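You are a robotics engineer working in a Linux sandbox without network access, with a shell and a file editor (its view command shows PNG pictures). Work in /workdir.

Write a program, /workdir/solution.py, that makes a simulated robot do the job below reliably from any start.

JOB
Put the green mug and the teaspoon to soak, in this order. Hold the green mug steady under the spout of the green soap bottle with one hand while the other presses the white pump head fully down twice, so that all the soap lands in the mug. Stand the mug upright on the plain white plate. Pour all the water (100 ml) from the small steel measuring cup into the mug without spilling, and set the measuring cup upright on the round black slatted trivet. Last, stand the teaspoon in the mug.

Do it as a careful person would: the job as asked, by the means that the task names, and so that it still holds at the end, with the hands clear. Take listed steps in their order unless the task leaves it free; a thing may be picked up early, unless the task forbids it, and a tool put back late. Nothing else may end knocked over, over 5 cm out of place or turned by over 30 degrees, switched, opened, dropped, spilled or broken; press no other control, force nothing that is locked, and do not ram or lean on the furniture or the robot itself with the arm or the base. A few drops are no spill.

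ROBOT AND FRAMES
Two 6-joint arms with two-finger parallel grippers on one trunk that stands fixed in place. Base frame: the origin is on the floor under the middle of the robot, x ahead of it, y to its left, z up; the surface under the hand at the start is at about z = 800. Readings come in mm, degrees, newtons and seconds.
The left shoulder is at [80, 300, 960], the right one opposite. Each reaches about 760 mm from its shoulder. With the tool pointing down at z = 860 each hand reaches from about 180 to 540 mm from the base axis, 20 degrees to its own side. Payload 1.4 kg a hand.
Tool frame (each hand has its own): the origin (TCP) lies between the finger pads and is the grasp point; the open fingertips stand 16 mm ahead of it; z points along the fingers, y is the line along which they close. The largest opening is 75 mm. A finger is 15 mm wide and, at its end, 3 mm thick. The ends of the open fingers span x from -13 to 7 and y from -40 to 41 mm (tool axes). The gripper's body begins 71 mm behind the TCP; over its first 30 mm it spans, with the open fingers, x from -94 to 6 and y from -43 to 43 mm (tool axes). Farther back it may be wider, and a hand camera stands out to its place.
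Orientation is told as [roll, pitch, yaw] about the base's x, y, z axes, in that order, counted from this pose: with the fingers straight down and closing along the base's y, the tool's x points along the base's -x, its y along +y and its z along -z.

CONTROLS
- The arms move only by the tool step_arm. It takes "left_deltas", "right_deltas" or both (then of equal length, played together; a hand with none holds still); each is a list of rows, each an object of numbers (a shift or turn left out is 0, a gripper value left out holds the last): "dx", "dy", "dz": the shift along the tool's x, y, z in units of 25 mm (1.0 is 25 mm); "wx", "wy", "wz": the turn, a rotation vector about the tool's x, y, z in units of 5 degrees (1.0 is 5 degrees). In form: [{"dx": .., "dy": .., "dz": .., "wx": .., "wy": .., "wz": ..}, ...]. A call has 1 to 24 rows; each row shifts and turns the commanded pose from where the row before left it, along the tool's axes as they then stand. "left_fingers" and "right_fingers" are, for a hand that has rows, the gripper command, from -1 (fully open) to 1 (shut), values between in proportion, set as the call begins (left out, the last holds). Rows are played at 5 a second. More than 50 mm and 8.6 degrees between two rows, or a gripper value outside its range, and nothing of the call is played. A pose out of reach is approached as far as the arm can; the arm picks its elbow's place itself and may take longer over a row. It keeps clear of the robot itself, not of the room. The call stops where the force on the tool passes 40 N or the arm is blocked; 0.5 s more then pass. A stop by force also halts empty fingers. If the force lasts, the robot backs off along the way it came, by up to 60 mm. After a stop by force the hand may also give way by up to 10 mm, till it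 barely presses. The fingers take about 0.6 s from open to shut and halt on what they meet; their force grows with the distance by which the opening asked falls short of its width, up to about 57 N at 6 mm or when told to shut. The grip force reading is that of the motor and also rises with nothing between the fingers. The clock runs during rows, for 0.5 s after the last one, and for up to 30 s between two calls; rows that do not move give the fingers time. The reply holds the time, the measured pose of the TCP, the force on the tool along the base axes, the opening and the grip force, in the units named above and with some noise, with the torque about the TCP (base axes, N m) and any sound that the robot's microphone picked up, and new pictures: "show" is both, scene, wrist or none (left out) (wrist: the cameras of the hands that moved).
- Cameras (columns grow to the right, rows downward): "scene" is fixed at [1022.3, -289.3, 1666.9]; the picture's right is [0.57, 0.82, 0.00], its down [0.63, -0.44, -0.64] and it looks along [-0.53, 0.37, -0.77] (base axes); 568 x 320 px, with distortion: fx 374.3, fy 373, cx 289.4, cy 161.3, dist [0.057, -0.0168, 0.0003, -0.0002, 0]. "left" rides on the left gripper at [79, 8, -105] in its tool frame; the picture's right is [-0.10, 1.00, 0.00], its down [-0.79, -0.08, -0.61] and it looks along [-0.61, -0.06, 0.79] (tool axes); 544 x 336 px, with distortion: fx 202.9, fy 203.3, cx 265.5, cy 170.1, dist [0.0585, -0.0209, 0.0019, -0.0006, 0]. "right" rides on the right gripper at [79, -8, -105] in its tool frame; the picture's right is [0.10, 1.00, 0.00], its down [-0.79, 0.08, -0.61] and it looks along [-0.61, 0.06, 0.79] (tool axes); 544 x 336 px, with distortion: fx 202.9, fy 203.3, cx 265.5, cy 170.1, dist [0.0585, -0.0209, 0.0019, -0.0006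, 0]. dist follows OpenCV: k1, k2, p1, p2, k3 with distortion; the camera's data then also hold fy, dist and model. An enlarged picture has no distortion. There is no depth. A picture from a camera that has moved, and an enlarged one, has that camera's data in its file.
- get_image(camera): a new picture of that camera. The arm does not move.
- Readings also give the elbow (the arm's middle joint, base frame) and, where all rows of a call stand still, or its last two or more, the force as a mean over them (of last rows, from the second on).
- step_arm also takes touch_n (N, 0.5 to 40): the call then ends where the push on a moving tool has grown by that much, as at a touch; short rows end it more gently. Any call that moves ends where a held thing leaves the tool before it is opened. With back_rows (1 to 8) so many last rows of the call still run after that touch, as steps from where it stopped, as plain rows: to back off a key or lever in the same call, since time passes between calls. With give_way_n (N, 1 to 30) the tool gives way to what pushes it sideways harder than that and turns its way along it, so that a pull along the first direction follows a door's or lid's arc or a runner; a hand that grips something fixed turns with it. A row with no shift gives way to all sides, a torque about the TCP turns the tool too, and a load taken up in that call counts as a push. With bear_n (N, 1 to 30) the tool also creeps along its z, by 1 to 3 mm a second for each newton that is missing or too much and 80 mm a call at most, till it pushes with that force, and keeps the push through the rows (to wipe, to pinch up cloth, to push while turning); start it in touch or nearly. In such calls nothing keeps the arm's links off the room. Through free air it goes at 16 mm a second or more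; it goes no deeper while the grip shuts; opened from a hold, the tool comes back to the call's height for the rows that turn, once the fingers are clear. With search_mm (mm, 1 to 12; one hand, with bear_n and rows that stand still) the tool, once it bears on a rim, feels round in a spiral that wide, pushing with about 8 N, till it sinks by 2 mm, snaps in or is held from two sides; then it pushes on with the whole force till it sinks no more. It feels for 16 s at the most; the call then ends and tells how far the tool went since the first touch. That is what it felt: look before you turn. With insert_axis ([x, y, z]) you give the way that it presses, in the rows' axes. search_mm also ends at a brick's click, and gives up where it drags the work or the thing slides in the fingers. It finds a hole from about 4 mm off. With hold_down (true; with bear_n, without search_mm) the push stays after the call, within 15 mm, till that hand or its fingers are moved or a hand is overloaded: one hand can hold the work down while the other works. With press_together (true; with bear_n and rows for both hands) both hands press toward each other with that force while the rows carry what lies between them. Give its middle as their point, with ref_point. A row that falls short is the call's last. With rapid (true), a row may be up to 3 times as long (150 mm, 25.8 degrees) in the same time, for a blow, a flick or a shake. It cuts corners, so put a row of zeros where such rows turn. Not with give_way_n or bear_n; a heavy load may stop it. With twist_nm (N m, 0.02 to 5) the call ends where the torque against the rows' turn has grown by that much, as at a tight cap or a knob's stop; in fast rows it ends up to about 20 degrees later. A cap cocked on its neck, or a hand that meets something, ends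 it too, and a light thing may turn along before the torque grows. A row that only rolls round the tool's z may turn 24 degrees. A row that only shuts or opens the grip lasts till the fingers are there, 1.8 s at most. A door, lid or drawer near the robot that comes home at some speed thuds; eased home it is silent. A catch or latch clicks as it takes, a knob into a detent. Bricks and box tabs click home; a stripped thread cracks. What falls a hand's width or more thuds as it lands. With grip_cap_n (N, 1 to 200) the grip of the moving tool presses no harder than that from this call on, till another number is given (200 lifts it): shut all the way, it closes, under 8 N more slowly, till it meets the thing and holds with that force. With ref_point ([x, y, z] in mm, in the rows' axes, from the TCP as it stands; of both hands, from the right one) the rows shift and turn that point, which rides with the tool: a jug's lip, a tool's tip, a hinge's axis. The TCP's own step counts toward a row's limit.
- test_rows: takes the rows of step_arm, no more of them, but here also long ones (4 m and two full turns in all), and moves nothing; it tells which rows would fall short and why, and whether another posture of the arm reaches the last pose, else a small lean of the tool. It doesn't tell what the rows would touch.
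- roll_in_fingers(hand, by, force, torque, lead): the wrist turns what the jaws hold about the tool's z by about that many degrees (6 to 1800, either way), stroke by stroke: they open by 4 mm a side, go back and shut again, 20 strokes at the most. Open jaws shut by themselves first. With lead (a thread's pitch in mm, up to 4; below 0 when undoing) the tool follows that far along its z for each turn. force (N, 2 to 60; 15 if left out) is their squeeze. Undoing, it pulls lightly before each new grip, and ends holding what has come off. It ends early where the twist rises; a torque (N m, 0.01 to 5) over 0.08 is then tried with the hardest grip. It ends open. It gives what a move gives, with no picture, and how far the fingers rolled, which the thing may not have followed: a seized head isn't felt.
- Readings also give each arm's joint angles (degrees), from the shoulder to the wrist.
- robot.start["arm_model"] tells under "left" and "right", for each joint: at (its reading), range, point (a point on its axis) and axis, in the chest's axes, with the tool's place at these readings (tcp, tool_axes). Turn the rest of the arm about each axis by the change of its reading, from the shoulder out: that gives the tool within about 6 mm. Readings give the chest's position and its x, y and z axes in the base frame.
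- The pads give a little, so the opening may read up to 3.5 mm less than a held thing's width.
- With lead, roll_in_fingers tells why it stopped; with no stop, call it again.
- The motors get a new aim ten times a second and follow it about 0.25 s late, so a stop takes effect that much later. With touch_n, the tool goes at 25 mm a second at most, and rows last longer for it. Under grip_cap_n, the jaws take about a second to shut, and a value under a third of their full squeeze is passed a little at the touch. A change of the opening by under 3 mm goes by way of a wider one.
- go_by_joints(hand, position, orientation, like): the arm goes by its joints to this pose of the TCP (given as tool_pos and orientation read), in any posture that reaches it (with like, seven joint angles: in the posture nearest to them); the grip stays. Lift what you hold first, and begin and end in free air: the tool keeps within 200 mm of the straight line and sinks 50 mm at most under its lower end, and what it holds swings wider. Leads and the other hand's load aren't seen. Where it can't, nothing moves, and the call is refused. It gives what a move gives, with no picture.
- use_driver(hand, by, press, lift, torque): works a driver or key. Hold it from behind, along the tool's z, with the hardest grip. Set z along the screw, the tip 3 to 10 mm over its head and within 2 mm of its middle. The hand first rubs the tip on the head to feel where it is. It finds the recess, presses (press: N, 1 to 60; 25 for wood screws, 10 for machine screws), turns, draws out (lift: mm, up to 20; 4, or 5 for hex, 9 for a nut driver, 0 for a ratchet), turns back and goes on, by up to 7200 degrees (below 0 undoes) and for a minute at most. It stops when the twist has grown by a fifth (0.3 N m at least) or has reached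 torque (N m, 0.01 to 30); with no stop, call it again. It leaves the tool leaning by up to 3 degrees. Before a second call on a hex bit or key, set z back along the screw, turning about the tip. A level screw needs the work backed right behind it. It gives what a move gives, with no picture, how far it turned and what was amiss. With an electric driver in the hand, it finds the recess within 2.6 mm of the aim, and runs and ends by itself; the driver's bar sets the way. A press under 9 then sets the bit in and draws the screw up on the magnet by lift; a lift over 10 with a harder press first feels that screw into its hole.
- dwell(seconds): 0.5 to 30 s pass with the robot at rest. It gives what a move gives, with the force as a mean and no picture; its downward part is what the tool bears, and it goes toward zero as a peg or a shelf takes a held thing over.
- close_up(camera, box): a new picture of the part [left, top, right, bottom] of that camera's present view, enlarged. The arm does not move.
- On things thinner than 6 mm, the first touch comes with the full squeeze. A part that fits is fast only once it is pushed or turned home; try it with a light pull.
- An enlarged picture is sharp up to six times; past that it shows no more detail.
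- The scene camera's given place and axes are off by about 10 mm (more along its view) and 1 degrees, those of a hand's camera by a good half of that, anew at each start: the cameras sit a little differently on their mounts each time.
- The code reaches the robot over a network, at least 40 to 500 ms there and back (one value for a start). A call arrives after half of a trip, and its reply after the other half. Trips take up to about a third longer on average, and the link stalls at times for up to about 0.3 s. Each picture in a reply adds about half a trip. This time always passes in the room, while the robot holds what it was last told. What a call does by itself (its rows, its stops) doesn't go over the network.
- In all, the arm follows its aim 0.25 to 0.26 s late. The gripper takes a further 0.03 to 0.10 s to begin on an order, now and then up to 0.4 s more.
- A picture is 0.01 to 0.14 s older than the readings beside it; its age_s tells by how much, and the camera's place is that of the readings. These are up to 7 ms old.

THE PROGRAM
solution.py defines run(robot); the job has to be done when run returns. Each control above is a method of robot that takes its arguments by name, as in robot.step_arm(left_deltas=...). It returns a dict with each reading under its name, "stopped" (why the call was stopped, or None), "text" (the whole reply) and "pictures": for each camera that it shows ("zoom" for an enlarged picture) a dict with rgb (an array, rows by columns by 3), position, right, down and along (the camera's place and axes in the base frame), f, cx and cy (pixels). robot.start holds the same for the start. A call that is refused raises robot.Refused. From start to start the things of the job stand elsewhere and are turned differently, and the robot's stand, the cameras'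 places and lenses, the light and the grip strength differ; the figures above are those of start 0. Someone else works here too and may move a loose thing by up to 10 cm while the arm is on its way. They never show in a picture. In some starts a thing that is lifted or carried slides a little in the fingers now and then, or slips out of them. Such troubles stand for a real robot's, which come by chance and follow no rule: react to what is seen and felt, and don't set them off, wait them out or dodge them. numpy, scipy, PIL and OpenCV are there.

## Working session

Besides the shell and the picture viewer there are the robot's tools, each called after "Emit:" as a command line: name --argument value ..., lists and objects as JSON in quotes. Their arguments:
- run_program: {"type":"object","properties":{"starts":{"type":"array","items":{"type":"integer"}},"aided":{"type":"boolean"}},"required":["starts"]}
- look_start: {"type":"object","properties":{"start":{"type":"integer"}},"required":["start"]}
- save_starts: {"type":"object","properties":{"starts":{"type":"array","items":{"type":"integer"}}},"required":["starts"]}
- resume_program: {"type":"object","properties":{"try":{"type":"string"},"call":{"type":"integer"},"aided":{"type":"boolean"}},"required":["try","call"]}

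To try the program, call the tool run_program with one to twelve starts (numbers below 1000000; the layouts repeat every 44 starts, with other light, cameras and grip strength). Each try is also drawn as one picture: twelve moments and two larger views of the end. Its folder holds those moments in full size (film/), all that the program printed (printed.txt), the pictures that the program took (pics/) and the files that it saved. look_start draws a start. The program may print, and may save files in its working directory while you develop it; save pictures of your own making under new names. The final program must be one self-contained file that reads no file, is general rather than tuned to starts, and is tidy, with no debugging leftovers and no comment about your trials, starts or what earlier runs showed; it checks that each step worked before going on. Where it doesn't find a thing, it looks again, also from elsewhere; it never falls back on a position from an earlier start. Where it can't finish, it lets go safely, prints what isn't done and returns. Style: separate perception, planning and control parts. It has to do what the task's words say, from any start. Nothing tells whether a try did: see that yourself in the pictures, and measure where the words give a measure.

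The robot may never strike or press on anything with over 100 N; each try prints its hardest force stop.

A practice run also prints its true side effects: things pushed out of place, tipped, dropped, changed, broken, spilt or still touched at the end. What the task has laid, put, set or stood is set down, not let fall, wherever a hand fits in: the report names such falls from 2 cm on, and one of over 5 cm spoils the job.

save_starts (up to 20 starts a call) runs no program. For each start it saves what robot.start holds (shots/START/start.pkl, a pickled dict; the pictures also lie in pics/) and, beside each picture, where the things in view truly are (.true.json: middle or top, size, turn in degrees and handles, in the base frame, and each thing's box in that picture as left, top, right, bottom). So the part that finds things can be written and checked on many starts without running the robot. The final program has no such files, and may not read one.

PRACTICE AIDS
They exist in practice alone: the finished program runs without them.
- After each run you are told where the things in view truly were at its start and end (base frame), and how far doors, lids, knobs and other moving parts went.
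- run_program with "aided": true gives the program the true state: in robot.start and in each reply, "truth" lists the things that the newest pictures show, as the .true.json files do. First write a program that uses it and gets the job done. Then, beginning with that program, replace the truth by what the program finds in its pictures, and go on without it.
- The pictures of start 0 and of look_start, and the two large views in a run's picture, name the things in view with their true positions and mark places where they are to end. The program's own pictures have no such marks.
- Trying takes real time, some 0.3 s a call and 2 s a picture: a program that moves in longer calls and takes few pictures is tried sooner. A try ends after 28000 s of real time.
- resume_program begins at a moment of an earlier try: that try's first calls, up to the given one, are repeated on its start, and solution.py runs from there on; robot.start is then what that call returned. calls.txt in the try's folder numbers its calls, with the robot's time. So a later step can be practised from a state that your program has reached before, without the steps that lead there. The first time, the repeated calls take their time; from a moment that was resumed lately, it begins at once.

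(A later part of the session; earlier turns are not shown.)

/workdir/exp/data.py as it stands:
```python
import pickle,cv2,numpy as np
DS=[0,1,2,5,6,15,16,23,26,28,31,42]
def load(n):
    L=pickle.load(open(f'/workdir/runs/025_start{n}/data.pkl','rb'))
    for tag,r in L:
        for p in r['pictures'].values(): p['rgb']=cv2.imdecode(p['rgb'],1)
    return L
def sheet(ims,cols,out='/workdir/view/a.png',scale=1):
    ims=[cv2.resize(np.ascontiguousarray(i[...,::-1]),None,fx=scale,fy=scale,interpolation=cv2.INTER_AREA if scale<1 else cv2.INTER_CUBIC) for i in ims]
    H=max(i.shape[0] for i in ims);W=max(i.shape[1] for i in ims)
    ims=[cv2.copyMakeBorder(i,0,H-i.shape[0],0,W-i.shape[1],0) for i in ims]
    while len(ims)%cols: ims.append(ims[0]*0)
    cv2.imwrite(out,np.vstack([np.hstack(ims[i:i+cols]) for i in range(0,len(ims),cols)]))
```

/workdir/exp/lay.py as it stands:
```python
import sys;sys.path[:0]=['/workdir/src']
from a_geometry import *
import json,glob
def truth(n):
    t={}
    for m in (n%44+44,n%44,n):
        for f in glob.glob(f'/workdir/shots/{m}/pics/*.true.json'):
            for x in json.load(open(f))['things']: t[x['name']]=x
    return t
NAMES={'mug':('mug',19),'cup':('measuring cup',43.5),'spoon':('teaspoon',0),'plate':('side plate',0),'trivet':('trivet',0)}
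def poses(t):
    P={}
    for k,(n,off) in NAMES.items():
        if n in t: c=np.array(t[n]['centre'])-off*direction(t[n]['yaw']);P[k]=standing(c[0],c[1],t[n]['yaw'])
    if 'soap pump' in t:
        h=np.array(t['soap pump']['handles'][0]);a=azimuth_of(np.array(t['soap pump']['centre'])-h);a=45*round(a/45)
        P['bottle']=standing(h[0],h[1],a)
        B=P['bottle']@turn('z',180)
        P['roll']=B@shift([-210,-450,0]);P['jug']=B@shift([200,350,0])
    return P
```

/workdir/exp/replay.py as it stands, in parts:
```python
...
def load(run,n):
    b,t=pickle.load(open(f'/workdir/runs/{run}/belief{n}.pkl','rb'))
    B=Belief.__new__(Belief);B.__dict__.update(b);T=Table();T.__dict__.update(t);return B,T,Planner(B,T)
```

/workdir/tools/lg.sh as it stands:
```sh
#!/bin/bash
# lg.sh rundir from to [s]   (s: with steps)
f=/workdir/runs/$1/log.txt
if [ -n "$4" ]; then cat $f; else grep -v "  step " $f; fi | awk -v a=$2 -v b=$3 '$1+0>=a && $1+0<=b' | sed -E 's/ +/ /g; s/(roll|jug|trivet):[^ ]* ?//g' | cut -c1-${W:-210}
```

Emit:
run_program --starts '[109,113,100,115,60,63,106,116,117,118,119,120]' --aided true

```text
start 109: the program ran to its end; ended at 501 s after 366 calls; force stops 0; side effects: none; picture: runs/038_start109/film.png
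truly, at the start (base frame, mm): mug middle [420.0, 62.0, 847.0], turned 97.0 degrees; soap pump middle [569.0, -50.0, 965.0], slid to -0.0 (shut 0.0, open 13.0); side plate middle [417.0, -276.0, 810.0], turned -165.0 degrees; measuring cup middle [426.0, 239.0, 826.0], turned 103.0 degrees; trivet middle [751.0, 61.0, 809.0], turned 178.0 degrees; teaspoon middle [629.0, 291.0, 807.0], turned 102.0 degrees; kitchen roll middle [370.0, -500.0, 915.0], turned 90.0 degrees; soap bottle middle [580.0, -50.0, 866.0], turned 0.0 degrees; plastic cup middle [773.0, -274.0, 841.0], turned 65.0 degrees; measuring jug middle [780.0, 300.0, 872.0], turned 50.0 degrees; small tray middle [767.0, -224.0, 810.0], turned 90.0 degrees; frying pan middle [736.0, -466.0, 840.0], turned 109.0 degrees
truly, at the end (base frame, mm): mug middle [405.0, -257.0, 854.0], turned 120.0 degrees; soap pump middle [568.0, -50.0, 965.0], slid to -0.0 (shut 0.0, open 13.0); side plate middle [417.0, -276.0, 810.0], turned -165.0 degrees; measuring cup middle [697.0, 77.0, 844.0], turned 166.0 degrees; trivet middle [751.0, 61.0, 809.0], turned 178.0 degrees; teaspoon middle [427.0, -256.0, 877.0], turned -132.0 degrees; kitchen roll middle [370.0, -500.0, 915.0], turned 90.0 degrees
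truly, parts that move: soap pump slides from 0 (shut) to 13 (open) mm: -0 at the start, -0 to 3.3 on the way, -0 at the end
All done.

start 113: the program ran to its end; ended at 488 s after 358 calls; force stops 0; side effects: none; picture: runs/038_start113/film.png
truly, at the start (base frame, mm): mug middle [402.0, 38.0, 847.0], turned -158.0 degrees; soap pump middle [569.0, 0.0, 965.0], slid to -0.0 (shut 0.0, open 13.0); side plate middle [392.0, -213.0, 810.0], turned -139.0 degrees; measuring cup middle [409.0, 258.0, 826.0], turned 125.0 degrees; trivet middle [741.0, 85.0, 809.0], turned 173.0 degrees; teaspoon middle [560.0, 354.0, 807.0], turned 89.0 degrees; kitchen roll middle [370.0, -450.0, 915.0], turned 90.0 degrees; soap bottle middle [580.0, 0.0, 866.0], turned 0.0 degrees; plastic cup middle [773.0, -224.0, 841.0], turned 65.0 degrees; measuring jug middle [780.0, 350.0, 872.0], turned 50.0 degrees; small tray middle [767.0, -174.0, 810.0], turned 90.0 degrees; frying pan middle [736.0, -416.0, 840.0], turned 109.0 degrees
truly, at the end (base frame, mm): mug middle [394.0, -198.0, 854.0], turned 90.0 degrees; soap pump middle [569.0, 0.0, 965.0], slid to -0.0 (shut 0.0, open 13.0); side plate middle [392.0, -213.0, 810.0], turned -139.0 degrees; measuring cup middle [705.0, 93.0, 844.0], turned 165.0 degrees; trivet middle [741.0, 85.0, 809.0], turned 173.0 degrees; teaspoon middle [405.0, -227.0, 875.0], turned 143.0 degrees; kitchen roll middle [370.0, -450.0, 915.0], turned 90.0 degrees
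truly, parts that move: soap pump slides from 0 (shut) to 13 (open) mm: -0 at the start, -0 to 3.3 on the way, -0 at the end; thermometer button slides from 0 (shut) to 2 (open) mm: -0 at the start, -0 to -0 on the way, -0 at the end
teaspoon in the mug: the spoon is no longer in the fingers
All done.

start 100: the program ran to its end; ended at 704 s after 418 calls; force stops 0; side effects: none; picture: runs/038_start100/film.png
truly, at the start (base frame, mm): mug middle [374.0, -146.0, 847.0], turned -65.0 degrees; soap pump middle [519.0, -150.0, 965.0], slid to -0.0 (shut 0.0, open 13.0); side plate middle [379.0, -362.0, 810.0], turned -2.0 degrees; measuring cup middle [405.0, 79.0, 826.0], turned 25.0 degrees; trivet middle [704.0, -41.0, 809.0], turned 108.0 degrees; teaspoon middle [548.0, 135.0, 807.0], turned 91.0 degrees; soap bottle middle [530.0, -150.0, 866.0], turned 0.0 degrees; kitchen roll middle [320.0, -600.0, 915.0], turned 90.0 degrees; small tray middle [717.0, -324.0, 810.0], turned 90.0 degrees; plastic cup middle [723.0, -374.0, 841.0], turned 65.0 degrees; measuring jug middle [730.0, 200.0, 872.0], turned 50.0 degrees
truly, at the end (base frame, mm): mug middle [407.0, -354.0, 854.0], turned 19.0 degrees; soap pump middle [519.0, -150.0, 965.0], slid to -0.0 (shut 0.0, open 13.0); side plate middle [379.0, -362.0, 810.0], turned -2.0 degrees; measuring cup middle [663.0, -41.0, 844.0], turned 180.0 degrees; trivet middle [704.0, -41.0, 809.0], turned 108.0 degrees; teaspoon middle [392.0, -380.0, 878.0], turned 110.0 degrees; kitchen roll middle [320.0, -600.0, 915.0], turned 90.0 degrees
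truly, parts that move: soap pump slides from 0 (shut) to 13 (open) mm: -0 at the start, -0 to 3 on the way, -0 at the end
water in the mug: the cup slid in the fingers
water in the mug: the cup slid in the fingers
All done.

start 115: the program ran to its end; ended at 819 s after 553 calls; force stops 0; side effects: none; picture: runs/038_start115/film.png
truly, at the start (base frame, mm): mug middle [591.0, -179.0, 847.0], turned -147.0 degrees; soap pump middle [756.0, -22.0, 965.0], slid to -0.0 (shut 0.0, open 13.0); side plate middle [779.0, -288.0, 810.0], turned -72.0 degrees; measuring cup middle [446.0, 45.0, 826.0], turned -148.0 degrees; trivet middle [771.0, 177.0, 809.0], turned 135.0 degrees; teaspoon middle [566.0, 192.0, 807.0], turned -157.0 degrees; measuring jug middle [658.0, 375.0, 872.0], turned 95.0 degrees
truly, at the end (base frame, mm): mug middle [777.0, -313.0, 854.0], turned -172.0 degrees; soap pump middle [756.0, -22.0, 965.0], slid to -0.0 (shut 0.0, open 13.0); side plate middle [779.0, -288.0, 810.0], turned -72.0 degrees; measuring cup middle [719.0, 156.0, 844.0], turned -165.0 degrees; trivet middle [771.0, 177.0, 809.0], turned 135.0 degrees; teaspoon middle [812.0, -297.0, 878.0], turned -172.0 degrees
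truly, parts that move: soap pump slides from 0 (shut) to 13 (open) mm: -0 at the start, -0 to 2.2 on the way, -0 at the end
measuring cup on the trivet: the left arm was stopped: stopped in row 10 (left hand): the held thing left the tool; the commanded pose is now the measured one
teaspoon in the mug: the right arm was stopped: stopped in row 1 (right hand): the held thing left the tool; the commanded pose is now the measured one
teaspoon in the mug: the spoon is no longer in the fingers
teaspoon in the mug: the mug has been moved
teaspoon in the mug: the spoon needs another way
All done.

start 60: the program ran to its end; ended at 693 s after 357 calls; force stops 0; side effects: none; picture: runs/038_start60/film.png
truly, at the start (base frame, mm): mug middle [376.0, -184.0, 847.0], turned 5.0 degrees; soap pump middle [519.0, -250.0, 965.0], slid to -0.0 (shut 0.0, open 13.0); side plate middle [350.0, -442.0, 810.0], turned 30.0 degrees; measuring cup middle [429.0, 11.0, 826.0], turned -84.0 degrees; trivet middle [752.0, -148.0, 809.0], turned 5.0 degrees; teaspoon middle [604.0, -104.0, 807.0], turned 71.0 degrees; soap bottle middle [530.0, -250.0, 866.0], turned 0.0 degrees; small tray middle [717.0, -424.0, 810.0], turned 90.0 degrees; plastic cup middle [723.0, -474.0, 841.0], turned 65.0 degrees; measuring jug middle [730.0, 100.0, 872.0], turned 50.0 degrees; kitchen roll middle [320.0, -700.0, 915.0], turned 90.0 degrees
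truly, at the end (base frame, mm): mug middle [365.0, -433.0, 854.0], turned 44.0 degrees; soap pump middle [519.0, -250.0, 965.0], slid to -0.0 (shut 0.0, open 13.0); side plate middle [350.0, -442.0, 810.0], turned 30.0 degrees; measuring cup middle [707.0, -152.0, 844.0], turned 178.0 degrees; trivet middle [752.0, -148.0, 809.0], turned 5.0 degrees; teaspoon middle [374.0, -443.0, 877.0], turned 176.0 degrees; kitchen roll middle [320.0, -700.0, 915.0], turned 90.0 degrees; soap bottle middle [530.0, -250.0, 866.0], turned 0.0 degrees
truly, parts that move: soap pump slides from 0 (shut) to 13 (open) mm: -0 at the start, -0 to 2.3 on the way, -0 at the end; thermometer button slides from 0 (shut) to 2 (open) mm: -0 at the start, -0 to -0 on the way, -0 at the end
All done.

start 63: the program ran to its end; ended at 967 s after 506 calls; force stops 0; side effects: none; picture: runs/038_start63/film.png
truly, at the start (base frame, mm): mug middle [442.0, 68.0, 847.0], turned 90.0 degrees; soap pump middle [519.0, 50.0, 965.0], slid to -0.0 (shut 0.0, open 13.0); side plate middle [353.0, -168.0, 810.0], turned 152.0 degrees; measuring cup middle [342.0, 229.0, 826.0], turned -61.0 degrees; trivet middle [746.0, 191.0, 809.0], turned -179.0 degrees; teaspoon middle [535.0, 185.0, 807.0], turned 80.0 degrees; kitchen roll middle [320.0, -400.0, 915.0], turned 90.0 degrees; soap bottle middle [530.0, 50.0, 866.0], turned 0.0 degrees; frying pan middle [686.0, -366.0, 840.0], turned 109.0 degrees; measuring jug middle [730.0, 400.0, 872.0], turned 50.0 degrees; plastic cup middle [723.0, -174.0, 841.0], turned 65.0 degrees; small tray middle [717.0, -124.0, 810.0], turned 90.0 degrees; skimmer middle [350.0, -700.0, 809.0], turned 90.0 degrees; tongs middle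 [485.0, -705.0, 815.0], turned 90.0 degrees
truly, at the end (base frame, mm): mug middle [353.0, -152.0, 854.0], turned 90.0 degrees; soap pump middle [519.0, 50.0, 965.0], slid to -0.0 (shut 0.0, open 13.0); side plate middle [353.0, -168.0, 810.0], turned 152.0 degrees; measuring cup middle [714.0, 210.0, 844.0], turned 150.0 degrees; trivet middle [746.0, 191.0, 809.0], turned -179.0 degrees; teaspoon middle [369.0, -185.0, 877.0], turned 135.0 degrees; kitchen roll middle [320.0, -400.0, 915.0], turned 90.0 degrees; skimmer middle [350.0, -700.0, 809.0], turned 90.0 degrees
truly, parts that move: soap pump slides from 0 (shut) to 13 (open) mm: -0 at the start, -0 to 2.5 on the way, -0 at the end; thermometer button slides from 0 (shut) to 2 (open) mm: -0 at the start, -0 to -0 on the way, -0 at the end
soap in the mug: the mug has been moved
soap in the mug: the left arm was stopped: stopped in row 8 (left hand): the held thing left the tool; the commanded pose is now the measured one
teaspoon in the mug: the spoon is no longer in the fingers
teaspoon in the mug: the spoon is no longer in the fingers
All done.

start 106: the program ran to its end; ended at 529 s after 363 calls; force stops 0; side effects: none; picture: runs/038_start106/film.png
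truly, at the start (base frame, mm): mug middle [346.0, -161.0, 847.0], turned 174.0 degrees; soap pump middle [569.0, -200.0, 965.0], slid to -0.0 (shut 0.0, open 13.0); side plate middle [419.0, -405.0, 810.0], turned -24.0 degrees; measuring cup middle [389.0, -37.0, 826.0], turned -180.0 degrees; trivet middle [745.0, -97.0, 809.0], turned 2.0 degrees; teaspoon middle [556.0, 173.0, 807.0], turned -112.0 degrees; soap bottle middle [580.0, -200.0, 866.0], turned 0.0 degrees; kitchen roll middle [370.0, -650.0, 915.0], turned 90.0 degrees; small tray middle [767.0, -374.0, 810.0], turned 90.0 degrees; plastic cup middle [773.0, -424.0, 841.0], turned 65.0 degrees; measuring jug middle [780.0, 150.0, 872.0], turned 50.0 degrees
truly, at the end (base frame, mm): mug middle [415.0, -388.0, 854.0], turned 105.0 degrees; soap pump middle [569.0, -200.0, 965.0], slid to -0.0 (shut 0.0, open 13.0); side plate middle [419.0, -405.0, 810.0], turned -24.0 degrees; measuring cup middle [705.0, -96.0, 844.0], turned 179.0 degrees; trivet middle [745.0, -97.0, 809.0], turned 2.0 degrees; teaspoon middle [436.0, -391.0, 878.0], turned -138.0 degrees; kitchen roll middle [370.0, -650.0, 915.0], turned 90.0 degrees
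truly, parts that move: soap pump slides from 0 (shut) to 13 (open) mm: -0 at the start, -0 to 3.2 on the way, -0 at the end; thermometer button slides from 0 (shut) to 2 (open) mm: -0 at the start, -0 to -0 on the way, -0 at the end
All done.

start 116: the program ran to its end; ended at 865 s after 542 calls; force stops 0; side effects: none; picture: runs/038_start116/film.png
truly, at the start (base frame, mm): mug middle [572.0, -85.0, 847.0], turned -107.0 degrees; soap pump middle [756.0, 49.0, 965.0], slid to -0.0 (shut 0.0, open 13.0); side plate middle [761.0, -218.0, 810.0], turned 28.0 degrees; measuring cup middle [450.0, 130.0, 826.0], turned 38.0 degrees; trivet middle [776.0, 262.0, 809.0], turned -42.0 degrees; teaspoon middle [624.0, 187.0, 807.0], turned -53.0 degrees; measuring jug middle [658.0, 445.0, 872.0], turned 95.0 degrees; soap bottle middle [764.0, 57.0, 866.0], turned 45.0 degrees
truly, at the end (base frame, mm): mug middle [743.0, -220.0, 854.0], turned 179.0 degrees; soap pump middle [756.0, 48.0, 965.0], slid to -0.0 (shut 0.0, open 13.0); side plate middle [761.0, -218.0, 810.0], turned 28.0 degrees; measuring cup middle [741.0, 273.0, 844.0], turned 165.0 degrees; trivet middle [776.0, 262.0, 809.0], turned -42.0 degrees; teaspoon middle [782.0, -221.0, 877.0], turned -178.0 degrees
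truly, parts that move: soap pump slides from 0 (shut) to 13 (open) mm: -0 at the start, -0 to 3.6 on the way, -0 at the end
teaspoon in the mug: the spoon needs another way
teaspoon in the mug: the spoon needs another way
teaspoon in the mug: the spoon needs another way
All done.

start 117: the program ran to its end; ended at 745 s after 514 calls; force stops 0; side effects: none; picture: runs/038_start117/film.png
truly, at the start (base frame, mm): mug middle [378.0, -244.0, 847.0], turned 18.0 degrees; soap pump middle [519.0, -250.0, 965.0], slid to -0.0 (shut 0.0, open 13.0); side plate middle [322.0, -502.0, 810.0], turned 169.0 degrees; measuring cup middle [310.0, -35.0, 826.0], turned 99.0 degrees; trivet middle [727.0, -133.0, 809.0], turned 78.0 degrees; teaspoon middle [535.0, -100.0, 807.0], turned 88.0 degrees; kitchen roll middle [320.0, -700.0, 915.0], turned 90.0 degrees; measuring jug middle [730.0, 100.0, 872.0], turned 50.0 degrees
truly, at the end (base frame, mm): mug middle [308.0, -512.0, 854.0], turned -134.0 degrees; soap pump middle [519.0, -250.0, 965.0], slid to -0.0 (shut 0.0, open 13.0); side plate middle [322.0, -502.0, 810.0], turned 169.0 degrees; measuring cup middle [692.0, -130.0, 844.0], turned -179.0 degrees; trivet middle [727.0, -133.0, 809.0], turned 78.0 degrees; teaspoon middle [343.0, -498.0, 878.0], turned -175.0 degrees; kitchen roll middle [320.0, -700.0, 915.0], turned 90.0 degrees
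truly, parts that move: soap pump slides from 0 (shut) to 13 (open) mm: -0 at the start, -0 to 3.1 on the way, -0 at the end; thermometer button slides from 0 (shut) to 2 (open) mm: -0 at the start, -0 to -0 on the way, -0 at the end
water in the mug: the right arm was stopped: stopped in row 8 (right hand): the held thing left the tool; the commanded pose is now the measured one
water in the mug: the cup did not tip far enough
teaspoon in the mug: the spoon has been moved
teaspoon in the mug: the fingers missed the spoon
All done.

start 118: the program ran to its end; ended at 582 s after 367 calls; force stops 0; side effects: none; picture: runs/038_start118/film.png
truly, at the start (base frame, mm): mug middle [340.0, -185.0, 847.0], turned -179.0 degrees; soap pump middle [519.0, -250.0, 965.0], slid to -0.0 (shut 0.0, open 13.0); side plate middle [341.0, -465.0, 810.0], turned -23.0 degrees; measuring cup middle [340.0, 3.0, 826.0], turned -135.0 degrees; trivet middle [753.0, -155.0, 809.0], turned 179.0 degrees; teaspoon middle [575.0, -83.0, 807.0], turned 107.0 degrees; soap bottle middle [530.0, -250.0, 866.0], turned 0.0 degrees; small tray middle [717.0, -424.0, 810.0], turned 90.0 degrees; plastic cup middle [723.0, -474.0, 841.0], turned 65.0 degrees; measuring jug middle [730.0, 100.0, 872.0], turned 50.0 degrees; kitchen roll middle [320.0, -700.0, 915.0], turned 90.0 degrees
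truly, at the end (base frame, mm): mug middle [355.0, -457.0, 854.0], turned 46.0 degrees; soap pump middle [519.0, -251.0, 965.0], slid to -0.0 (shut 0.0, open 13.0); side plate middle [341.0, -465.0, 810.0], turned -23.0 degrees; measuring cup middle [712.0, -155.0, 844.0], turned -180.0 degrees; trivet middle [753.0, -155.0, 809.0], turned 179.0 degrees; teaspoon middle [365.0, -466.0, 878.0], turned -177.0 degrees; kitchen roll middle [320.0, -700.0, 915.0], turned 90.0 degrees; soap bottle middle [530.0, -250.0, 866.0], turned 0.0 degrees
truly, parts that move: soap pump slides from 0 (shut) to 13 (open) mm: -0 at the start, -0 to 3.9 on the way, -0 at the end; thermometer button slides from 0 (shut) to 2 (open) mm: -0 at the start, -0 to -0 on the way, -0 at the end
soap in the mug: the mug has been moved
All done.

start 119: the program ran to its end; ended at 458 s after 302 calls; force stops 0; side effects: none; picture: runs/038_start119/film.png
truly, at the start (base frame, mm): mug middle [390.0, 139.0, 847.0], turned -167.0 degrees; soap pump middle [569.0, 200.0, 965.0], slid to -0.0 (shut 0.0, open 13.0); side plate middle [388.0, -61.0, 810.0], turned 79.0 degrees; measuring cup middle [374.0, 367.0, 826.0], turned 146.0 degrees; trivet middle [757.0, 332.0, 809.0], turned -179.0 degrees; teaspoon middle [579.0, 330.0, 807.0], turned -86.0 degrees; kitchen roll middle [370.0, -250.0, 915.0], turned 90.0 degrees; skimmer middle [400.0, -550.0, 809.0], turned 90.0 degrees; soap bottle middle [580.0, 200.0, 866.0], turned 0.0 degrees; tongs middle [535.0, -555.0, 815.0], turned 90.0 degrees; oil bottle middle [450.0, -800.0, 931.0], turned 90.0 degrees; frying pan middle [736.0, -216.0, 840.0], turned 109.0 degrees; lid middle [450.0, -800.0, 1058.0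], turned 90.0 degrees
truly, at the end (base frame, mm): mug middle [373.0, -56.0, 854.0], turned 150.0 degrees; soap pump middle [569.0, 200.0, 965.0], slid to -0.0 (shut 0.0, open 13.0); side plate middle [388.0, -61.0, 810.0], turned 79.0 degrees; measuring cup middle [724.0, 321.0, 844.0], turned -164.0 degrees; trivet middle [757.0, 332.0, 809.0], turned -179.0 degrees; teaspoon middle [413.0, -63.0, 878.0], turned 174.0 degrees; kitchen roll middle [370.0, -250.0, 915.0], turned 90.0 degrees; skimmer middle [400.0, -550.0, 809.0], turned 90.0 degrees; lid middle [450.0, -800.0, 1058.0], turned 90.0 degrees
truly, parts that move: soap pump slides from 0 (shut) to 13 (open) mm: -0 at the start, -0 to 3.7 on the way, -0 at the end; thermometer button slides from 0 (shut) to 2 (open) mm: -0 at the start, -0 to -0 on the way, -0 at the end
All done.

start 120: the program ran to its end; ended at 793 s after 501 calls; force stops 0; side effects: none; picture: runs/038_start120/film.png
truly, at the start (base frame, mm): mug middle [505.0, 25.0, 847.0], turned 158.0 degrees; soap pump middle [619.0, 50.0, 965.0], slid to -0.0 (shut 0.0, open 13.0); side plate middle [468.0, -191.0, 810.0], turned -102.0 degrees; measuring cup middle [460.0, 205.0, 826.0], turned -37.0 degrees; trivet middle [770.0, 180.0, 809.0], turned 90.0 degrees; teaspoon middle [621.0, 300.0, 807.0], turned 86.0 degrees; kitchen roll middle [420.0, -400.0, 915.0], turned 90.0 degrees; frying pan middle [786.0, -366.0, 840.0], turned 109.0 degrees; plastic cup middle [823.0, -174.0, 841.0], turned 65.0 degrees; soap bottle middle [630.0, 50.0, 866.0], turned 0.0 degrees; small tray middle [817.0, -124.0, 810.0], turned 90.0 degrees; skimmer middle [450.0, -700.0, 809.0], turned 90.0 degrees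; tongs middle [585.0, -705.0, 815.0], turned 90.0 degrees; measuring jug middle [830.0, 400.0, 872.0], turned 50.0 degrees
truly, at the end (base frame, mm): mug middle [455.0, -188.0, 854.0], turned 177.0 degrees; soap pump middle [619.0, 50.0, 965.0], slid to -0.0 (shut 0.0, open 13.0); side plate middle [468.0, -191.0, 810.0], turned -102.0 degrees; measuring cup middle [716.0, 167.0, 844.0], turned 180.0 degrees; trivet middle [770.0, 180.0, 809.0], turned 90.0 degrees; teaspoon middle [486.0, -203.0, 876.0], turned 129.0 degrees; kitchen roll middle [420.0, -400.0, 915.0], turned 90.0 degrees
truly, parts that move: soap pump slides from 0 (shut) to 13 (open) mm: -0 at the start, -0 to 2.7 on the way, -0 at the end
water in the mug: the left arm was stopped: stopped in row 8 (left hand): the held thing left the tool; the commanded pose is now the measured one
teaspoon in the mug: the spoon is no longer in the fingers
All done.
```

```bash
cd /workdir; for s in 109 113 100 115 60 63 106 116 117 118 119 120; do echo "== $s"; grep -E "MOVED (mug|meas|teas|soap b|side|triv|kitchen)|TROUBLE|PICK|BROUGHT" runs/038_start$s/log.txt | sed -E 's/ +/ /g; s/; the commanded.*//; s/\[-?0\. -?0\. -?0\.\]//' | cut -c1-90 | awk '{printf "%s;", $0} END {print ""}' | sed -E 's/BROUGHT/B/g; s/Station//g; s/PICK/P/g' | cut -c1-1500; done
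```

```text
== 109
 114.1 P mug left 1 [3.4 3.7 3.7] ; 141.4 B mug Soap () 25 2.3; 222.6 B mug  ('plate',) 32 0.3; 253.2 P cup left 5 [1.3 1.5 1.7] ; 287.4 B cup Pour ('mug',) 468 0.4; 335.4 B cup  ('trivet',) 35 0.3; 354.9 MOVED measuring cup [ 0. 0. -3.] 0.0; 369.6 P spoon left 18 [6.2 6.2 6.3] [24. -0. -0.]; 388.2 MOVED teaspoon [-3. -1. 0.] 1.0; 403.8 B spoon  () 116 4.4; 435.9 P spoon right 8 [1.4 2.1 2.5] ; 474.3 B spoon  ('mug', 'plate') 72 1.2;
== 113
 98.0 P mug left 1 [2.3 2.3 2.4] ; 133.2 B mug Soap () 26 2.3; 222.2 B mug  ('plate',) 6 0.0; 249.8 P cup left 4 [0.4 0.4 1.5] [ 0. -0. 0.]; 283.9 B cup Pour ('mug',) 87 0.1; 328.5 B cup  ('trivet',) 11 0.2; 361.1 P spoon left 8 [2.2 2.6 3.6] [3. 0. 0.]; 383.2 MOVED teaspoon [-4. 0. 0.] 1.0; 387.4 TROUBLE the spoon is no longer in the fingers; 419.5 P spoon left 0 [2.7 2.9 3.7] [4.5 0. 0. ]; 439.5 MOVED teaspoon [-3. 0. 0.] 3.0; 459.3 B spoon  ('mug', 'plate') 323 1.7;
== 100
 112.6 P mug right 29 [3.5 3.5 3.6] ; 130.9 MOVED mug [-4. 2. 1.] -8.0; 157.7 B mug Soap () 20 3.1; 263.2 B mug  ('plate',) 0 0.0; 285.9 MOVED mug [ 0. 9. -7.] 19.0; 306.0 P cup left 10 [3.7 3.7 3.9] [ 0. -0. -0.]; 342.1 TROUBLE the cup slid in the fingers; 347.9 P cup left 9 [3.7 3.9 4.1] ; 387.5 TROUBLE the cup slid in the fingers; 394.0 P cup left 11 [3.9 4.2 4.2] [ 0. 0. -0.]; 430.5 B cup  () 17 3.3; 472.0 P cup right 4 [0.3 0.5 1.2] ; 514.9 B cup Pour ('mug',) 219 0.1; 570.3 B cup  ('trivet',) 12 0.1; 612.8 P spoon right 15 [4.6 5.3 5.7] [ 3. -0.5 -20. ]; 640.7 MOVED teaspoon [6. 1. 4.] -9.0; 665.8 B spoon  ('mug', 'plate') 312 1.2;
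== 115
 109.5 P mug right 2 [3.6 4.7 6. ] [ 0. 0. -0.]; 141.4 B mug Soap () 1 3.6; 236.4 B mug  ('plate',) 12 0.0; 271.8 P cup right 5 [5.8 6.4 7.8] ; 310.7 B cup Pour ('mug',) 632 0.7; 352.0 MOVED mug [ 13. -25. 0.] 7.0; 359.9 B cup  () 325 5.2; 385.1 MOVED measuring cup [5. 1. 1.] 2.0; 407.9 P cup left 5 [1.8 1.9 2.9] ; 434.9 TROUBLE the left arm was stopped: stopped in row 10 (left hand): the held thing lef; 461.7 P cup left 4 [1.9 2.2 2.9] ; 494.3 B cup  ('trivet',) 85 1.8; 531.5 P spoon left 2 [5.1 5.4 5.4] [ 0. 0. -0.]; 566.5 B spoon  () 3 5.1; 581.8 MOVED teaspoon [ 0. 0. -3.] 0.0; 601.9 P spoon right 8 [2.1 2.7 inf] ; 622.7 MOVED teaspoon [-3. -2. 0.] 1.0; 632.8 TROUBLE the right arm was stopped: stopped in row 1 (right hand): the held thing le; 669.0 P spoon right 8 [2.6 2.7 inf] ; 684.2 MOVED teaspoon [-3. -2. 0.] -1.0; 688.5 TROUBLE the spoon is no longer in the fingers; 724.0 P spoon right 0 [2.8 3.1 inf] ; 764.5 TROUBLE the mug has been moved; 772.4 B spoon  ('mug', 'plate') 139 3.7; 773.6 TROUBLE the spoon needs another way; 778.2 B spoon  ('mug', 'plate') 107 3.6;
== 60
 144.6 P mug right 57 [4. 4. 4.1] ; 173.4 MOVED mug [-3. 1. 1.] 3.0; 195.7 B mug Soap () 79 3.7; 319.1 B mug  ('plate',) 3 0.0; 342.5 MOVED mug [ 1. 1. -3.] 0.0; 363.6 P cup right 4 [4.2 4.5 5.6] [ 0. -0. 0.]; 406.1 B cup Pour ('mug',) 186 0.1; 466.0 B cup  ('trivet',) 12 4.2; 511.7 P spoon right 21 [ 9. 9.8 10. ] [23.9 -2.1 -9.9]; 539.5 MOVED teaspoon [-3. 1. 0.] -6.0; 562.4 B spoon  () 15 4.7; 579.0 MOVED teaspoon [ 1. 1. -6.] 20.0; 594.4 P spoon right 8 [1.8 2.1 2.5] ; 617.7 MOVED teaspoon [1. 1. 0.] -5.0; 648.5 B spoon  ('mug', 'plate') 36 1.5;
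== 63
 127.7 MOVED mug [-61. -65. 0.] 2.0; 127.7 P mug left 1 [2.2 2.2 4.5] [ 0. -0. 0.]; 129.2 TROUBLE the mug has been moved; 160.1 P mug left 0 [2.8 3.6 3.6] [ 0. 0. -0.]; 183.7 TROUBLE the left arm was stopped: stopped in row 8 (left hand): the held thing left; 250.2 P mug left 0 [3.5 3.6 3.6] ; 285.4 B mug Soap () 26 2.5; 397.8 B mug  ('plate',) 6 0.0; 434.4 P cup left 8 [3.7 4. 4.5] ; 474.8 B cup  () 4 3.3; 511.2 P cup left 4 [0.3 0.7 1.5] ; 551.2 B cup Pour ('mug',) 504 0.2; 607.1 B cup  ('trivet',) 10 0.1; 628.0 MOVED measuring cup [ 0. 0. -3.] 1.0; 647.6 P spoon left 18 [5. 5.1 5.7] [-0. -0. 10.]; 673.5 MOVED teaspoon [1. 0. 3.] 2.0; 678.3 TROUBLE the spoon is no longer in the fingers; 720.8 P spoon left 20 [5.4 5.8 6.2] [ 12. -1. -10.]; 746.9 MOVED teaspoon [-3. 1. 0.] -7.0; 773.6 B spoon  () 44 4.4; 810.7 P spoon left 8 [1.4 2.1 2.5] ; 836.0 TROUBLE the spoon is no longer in the fingers; 870.0 P spoon left 8 [1.9 2.1 2.5] ; 922.0 B spoon  ('mug', 'plate') 288 1.1;
== 106
 100.2 P mug right 0 [3.3 4.1 4.1] [ 0. -0. -0.]; 130.8 B mug Soap () 5 3.0; 230.5 B mug  ('plate',) 7 0.0; 257.3 P cup right 4 [0.3 1.1 1.8] [ 0. -0. 0.]; 289.9 B cup Pour ('mug',) 219 0.0; 335.6 B cup  ('trivet',) 12 0.2; 378.2 P spoon left 2 [4.9 5. 5. ] [ -0. -0. -10.]; 398.1 MOVED teaspoon [-2. 2. 0.] -8.0; 415.2 B spoon  () 111 4.5; 449.0 P spoon right 8 [1.5 2.2 2.5] ; 498.5 B spoon  ('mug', 'plate') 106 1.3;
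== 116
 118.3 P mug right 2 [3.6 5.8 5.9] ; 148.8 B mug Soap () 0 3.6; 270.9 B mug  ('plate',) 84 0.4; 321.6 P cup left 10 [8.5 8.5 8.7] [ 0. -0. 0.]; 354.3 B cup  () 64 8.1; 392.8 P cup right 4 [5.1 5.4 7.2] [ 0. -0. 0.]; 434.9 B cup Pour ('mug',) 632 0.8; 484.6 B cup  () 302 4.4; 525.0 P cup left 5 [1.3 1.4 2.3] ; 568.8 B cup  ('trivet',) 11 1.0; 603.9 P spoon left 6 [6. 6.1 6.2] [-4.5 0. -0. ]; 629.1 MOVED teaspoon [-2. -2. 5.] 9.0; 643.1 B spoon  () 3 5.5; 655.8 MOVED teaspoon [ 3. 9. -8.] 15.0; 680.5 P spoon right 8 [3.8 4.5 7.6] [ -3. 0.5 -20. ]; 704.3 MOVED teaspoon [ -4. -15. 2.] -17.0; 729.9 B spoon  ('mug', 'plate') 104 1.2; 731.2 TROUBLE the spoon needs another way; 739.2 B spoon  ('mug', 'plate') 578 2.6; 740.5 TROUBLE the spoon needs another way; 749.0 B spoon  ('mug', 'plate') 107 4.0; 750.2 TROUBLE the spoon needs another way; 765.5 B spoon  () 4 6.9; 778.0 MOVED teaspoon [-11. -5. -6.] 6.0; 784.8 P spoon right 0 [2.7 3.7 4.5] [ 4.5 -0. 0. ]; 804.8 MOVED teaspoon [-7. -4. 0.] -4.0; 829.9 B spoon  ('mug', 'plate') 37 2.4;
== 117
 94.8 P mug right 72 [4. 4.1 4.2] [ 0. 0. -0.]; 111.8 MOVED mug [4. 1. 1.] -5.0; 124.8 B mug Soap () 11 3.5; 221.8 B mug  ('plate',) 15 0.0; 256.2 P cup left 3 [5. 5. 5.1] [ 0. -0. 0.]; 281.3 B cup  () 276 5.0; 314.7 P cup right 4 [2. 3.7 3.7] ; 336.6 TROUBLE the right arm was stopped: stopped in row 8 (right hand): the held thing le; 369.8 P cup right 4 [2.7 4.2 4.2] ; 399.8 B cup Pour ('mug',) 504 0.1; 431.4 TROUBLE the cup did not tip far enough; 445.1 B cup Pour ('mug',) 118 0.6; 494.5 B cup  ('trivet',) 12 2.4; 534.7 P spoon left 19 [6.4 6.5 6.5] [12. 0. 0.]; 546.0 TROUBLE the spoon has been moved; 570.3 P spoon right 15 [2.3 3.2 3.5] [ 0. -0. 0.]; 579.6 MOVED teaspoon [-50. -18. 0.] 5.0; 590.6 TROUBLE the fingers missed the spoon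; 615.1 P spoon left 18 [5.5 5.6 6.2] [12. 0. -0.]; 634.9 MOVED teaspoon [-3. -1. 0.] 1.0; 648.0 B spoon  () 26 4.7; 676.8 P spoon right 8 [1.7 2.2 2.4] ; 713.1 B spoon  ('mug', 'plate') 36 1.3;
== 118
 106.4 MOVED mug [-23. -90. 0.] 2.0; 106.4 P mug right 0 [3.4 3.9 3.9] [ 0. -0. 0.]; 107.6 TROUBLE the mug has been moved; 134.7 P mug right 33 [4. 4. 4.] ; 152.9 MOVED mug [ 1. -3. 1.] 3.0; 167.2 B mug Soap () 26 3.3; 273.1 B mug  ('plate',) 3 0.0; 306.4 P cup right 4 [2.2 2.6 3.7] [ 0. -0. 0.]; 341.2 B cup Pour ('mug',) 537 0.0; 385.2 B cup  ('trivet',) 12 2.3; 422.4 P spoon right 17 [6.2 6.2 6.3] [12. 0. -0.]; 445.9 MOVED teaspoon [-3. -1. 0.] 1.0; 466.7 B spoon  () 1 4.9; 481.8 MOVED teaspoon [ 0. 0. -3.] -1.0; 488.4 P spoon right 8 [1.9 2.7 3.1] ; 532.3 B spoon  ('mug', 'plate') 38 1.5;
== 119
 106.9 P mug right 2 [2.5 2.6 2.8] ; 140.9 B mug Soap () 7 2.3; 231.3 B mug  ('plate',) 10 0.2; 269.7 P cup left 4 [2.1 2.2 2.9] [ 0. 0. -0.]; 301.8 B cup Pour ('mug',) 471 0.0; 345.1 B cup  ('trivet',) 13 2.1; 363.8 MOVED measuring cup [-1. 0. -6.] 0.0; 380.0 P spoon left 8 [3.1 4.2 4.2] [-3. -0.3 10. ]; 399.0 MOVED teaspoon [0. 1. 0.] 9.0; 426.4 B spoon  ('mug', 'plate') 36 0.9;
== 120
 111.6 P mug right 2 [2.4 2.6 2.8] [ 0. -0. 0.]; 159.1 B mug Soap () 7 2.3; 264.2 B mug  ('plate',) 12 0.0; 284.5 MOVED mug [-4. 2. -6.] -1.0; 306.0 P cup left 9 [4.5 5. 5.2] ; 344.5 B cup  () 159 4.2; 382.0 P cup left 4 [1. 1.4 3.1] ; 404.9 TROUBLE the left arm was stopped: stopped in row 8 (left hand): the held thing left; 437.6 P cup left 4 [1.5 1.5 3.1] [ 0. -0. -0.]; 473.6 B cup Pour ('mug',) 501 0.0; 536.2 B cup  ('trivet',) 84 0.9; 571.6 P spoon left 22 [5.4 5.6 5.6] [ 12. -1. -10.]; 600.9 MOVED teaspoon [-5. 1. 0.] -8.0; 626.0 B spoon  () 6 4.4; 652.0 P spoon left 8 [1.4 2.1 2.5] ; 678.7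 TROUBLE the spoon is no longer in the fingers; 706.8 P spoon left 8 [1.9 2.1 2.7] ; 753.7 B spoon  ('mug', 'plate') 288 1.1;
```

```bash
cd /workdir; W=190 tools/lg.sh 038_start115 308 362 s | sed -E 's/(bottle|plate|spoon):[^ ]* ?//g'; echo; W=190 tools/lg.sh 038_start117 398 470 | sed -E 's/(bottle|plate|spoon):[^ ]* ?//g'; head -20 exp/ptest.py; python3 -c "
import pickle;d=pickle.load(open('runs/038_start115/track060.pkl','rb'));print(d['truth']['measuring cup'])"
```

```text
 310.7 step r 7 [ 691.3 -273.4 984.5] w 17.8 F [-14.5 0.3 -5.7] 
 310.7 BROUGHT cup PourStation ('mug',) 632 0.7
 311.9 view 59 right mug:0.75/0.7/0 cup:0.45/0.3/6 
 311.9 view 60 scene mug:0.77/0.6/0 cup:0.77/0.8/6 
 311.9 check right {'cup': True, 'mug': True} | cup err[5 1 9] y0 tilt 2/7 | mug err[-5 -1 -1] y0 tilt 0/0
 315.9 step r 10 [ 684. -275.1 960.2] w 17.8 F [9.3 0.9 0.1] 
 317.0 step r 2 [ 682.8 -278.7 960.1] w 17.8 F [ 0.9 0.3 -1.5] 
 317.0 settled right miss 1.8 W 1.7
 318.2 view 61 right mug:0.59/0.9/0 cup:0.45/0.3/5 
 318.2 view 62 scene mug:0.80/0.6/0 cup:0.71/0.8/7 
 318.2 check right {'cup': True, 'mug': True} | cup err[ 7 2 11] y0 tilt 0/5 | mug err[-5 -1 -1] y0 tilt 0/0
 323.0 step r 13 [ 683.3 -262.5 972.2] w 17.8 F [6.5 1.1 1. ] 
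 324.6 step r 4 [ 682.6 -260.3 962.3] w 17.8 F [-3.4 0.9 0.6] 
 324.6 settled right miss 1.1 W 1.5
 325.8 view 63 right mug:0.62/1.0/0 cup:?0.57/0.3/12,0.64/0.3/0 
 325.8 view 64 scene mug:0.79/0.6/0 cup:0.71/0.8/18 
 325.8 check right {'cup': True, 'mug': True} | cup err[11 1 11] y0 tilt 20/21 | mug err[-5 -1 -1] y0 tilt 0/0
 328.9 step r 5 [ 680.1 -261.5 966. ] w 17.8 F [-8.1 0.4 -3.1] 
 330.1 step r 2 [ 680.1 -261.4 966. ] w 17.8 F [-3.6 0.2 -1.6] 
 331.2 step r 2 [ 680.2 -261.2 966. ] w 17.8 F [-6.3 0.6 -1.9] 
 332.3 step r 2 [ 680.3 -261. 966. ] w 17.8 F [-6.2 0.5 -1.6] 
 332.3 settled right miss 3.2 W 0.5
 336.6 step r 18 [ 686.7 -246.3 947.7] w 17.6 F [-1.5 -1.6 3. ] 
 340.5 view 65 right cup:0.54/0.3/9 
 347.9 step r 17 [ 681.7 -242.4 964.4] w 17.6 F [ 0.3 -0.4 -3.8] 
 352.0 MOVED mug [ 13. -25. 0.] 7.0
 352.0 step r 17 [ 669.7 -273.1 950.6] w 17.6 F [9.3 0.5 1.4] 
 352.0 route right 2 m26 gaps [24. 50.] to [ 45.2 28.3 103.8 1. -23.6 -23. ]
 355.8 step r 12 [ 546.9 -162.6 1058.4] w 17.6 F [ 1.8 0.1 -2.7] 
 359.9 step r 17 [452.1 21.2 873.1] w 17.6 F [ 2.6 2.3 -0.6] 
 359.9 BROUGHT cup Station () 325 5.2
 361.1 view 66 right mug:F-0.02/1.0/1 cup:0.71/0.3/1 
 361.1 view 67 scene cup:F0.74/0.8/31,0.80/0.8/7 
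 361.1 check right {'cup': True} | cup err[1 0 6] y-1 tilt 9/10

 399.8 BROUGHT cup PourStation ('mug',) 504 0.1
 400.9 view 80 right mug:0.79/0.9/0 cup:0.57/0.4/0 
 400.9 view 81 scene mug:0.74/0.8/0 cup:0.87/0.7/0 
 400.9 check right {'cup': True, 'mug': True} | cup err[6 2 1] y0 tilt 1/1 | mug err[ 5 -1 0] y0 tilt 0/0
 403.2 settled right miss 1.1 W 2.1
 404.3 view 82 right mug:0.78/0.8/0 cup:0.47/0.4/0 
 404.3 view 83 scene mug:0.74/0.7/0 cup:0.89/0.7/0 
 404.3 check right {'cup': True, 'mug': True} | cup err[6 1 1] y0 tilt 2/4 | mug err[ 5 -1 0] y0 tilt 0/0
 408.3 settled right miss 1.5 W 1.5
 409.4 view 84 right mug:0.75/0.8/0 cup:0.46/0.4/0 
 409.4 view 85 scene mug:0.75/0.8/0 cup:0.80/0.7/0 
 409.4 check right {'cup': True, 'mug': True} | cup err[6 2 2] y0 tilt 21/22 | mug err[ 5 -1 0] y0 tilt 0/0
 411.8 settled right miss 1.9 W 1.6
 419.6 view 86 right cup:?0.39/0.4/0,0.66/0.4/12 
 431.4 TROUBLE the cup did not tip far enough
 431.4 RECOVER 86
 431.4 route right 2 m26 gaps [24. 24.] to [-63.9 2.4 104.2 69.4 34.2 76.3]
 440.8 view 87 right mug:0.77/0.7/1 cup:?0.30/0.3/1,?0.42/0.5/2 
 440.8 view 88 scene mug:0.67/0.5/0 cup:0.80/0.7/5 
 440.8 check right {'mug': True} | mug err[ 6 -1 0] y0 tilt 0/0
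 445.1 BROUGHT cup PourStation ('mug',) 118 0.6
 446.2 view 89 right mug:0.62/0.7/0 cup:?0.42/0.5/3,?0.47/0.5/1 
 446.2 view 90 scene mug:0.55/0.5/0 cup:0.86/0.7/0 
 446.2 check right {'cup': None, 'mug': True} | cup err[ 9 -2 -6] y1 tilt 4/18 | mug err[ 5 -1 -1] y0 tilt 0/0
 449.0 settled right miss 2.0 W 1.2
 450.1 view 91 right mug:0.67/0.7/0 cup:?0.36/0.5/0,0.57/0.4/6 
 450.1 view 92 scene mug:0.58/0.5/0 cup:0.87/0.7/1 
 450.1 check right {'cup': True, 'mug': True} | cup err[ 7 -2 8] y1 tilt 9/14 | mug err[ 5 -1 0] y0 tilt 0/0
 456.3 settled right miss 1.3 W 0.5
 457.4 view 93 right mug:0.56/0.7/0 cup:?0.37/0.4/0,?0.44/0.4/0 
 457.4 view 94 scene mug:0.58/0.5/0 cup:0.72/0.7/3 
 457.4 check right {'cup': None, 'mug': True} | cup err[ 8 -1 7] y0 tilt 25/28 | mug err[ 5 -1 0] y0 tilt 0/0
 460.1 settled right miss 0.8 W 0.5
 467.6 view 95 right cup:?0.30/0.6/1,?0.42/0.3/1 
import sys;sys.path[:0]=['/workdir/exp','/workdir/src']
from b_perception import *
from data import *
from lay import truth,poses as tposes
import time
np.set_printoptions(precision=1,suppress=True,linewidth=200)
def TP(t):
    P=tposes(t)
    if 'spoon' in P: P['spoon']=P['spoon']@shift([47,0,0])@turn('z',180)
    return P
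def draw(view,S,names=None,scale=1):
    im=cv2.resize(view.rgb,None,fx=scale,fy=scale,interpolation=cv2.INTER_CUBIC);B=S.belief
    for name in names or B.anchor:
        if name not in B.anchor: continue
        eye=S._hide_others(view,name);o=Outline.of(name);px,nr,dp,fc=view.project(o,(eye@B.pose(name))[None])
        seen=view.cover[view.cells(px[0])]>dp[0]
        for p,n,f,m,s,d in zip(px[0],nr[0],fc[0],o.marks,seen,dp[0]):
            if not f or d<20: continue
            p=(p+.5)*scale-.5;t=np.array([-n[1],n[0]])*1.5*scale
            if m[7]==0: cv2.line(im,tuple(np.int32((p-t)*16)),tuple(np.int32((p+t)*16)),(255,0,0) if s else (0,0,255),1,cv2.LINE_AA,4)
{'name': 'measuring cup', 'centre': [731.0, -261.0, 956.0], 'size': [165.0, 78.0, 52.0], 'yaw': -164.0, 'tilt': 7, 'foot_top_z': [919.0, 994.0], 'handles': [[687.0, -273.0, 986.0]]}
```

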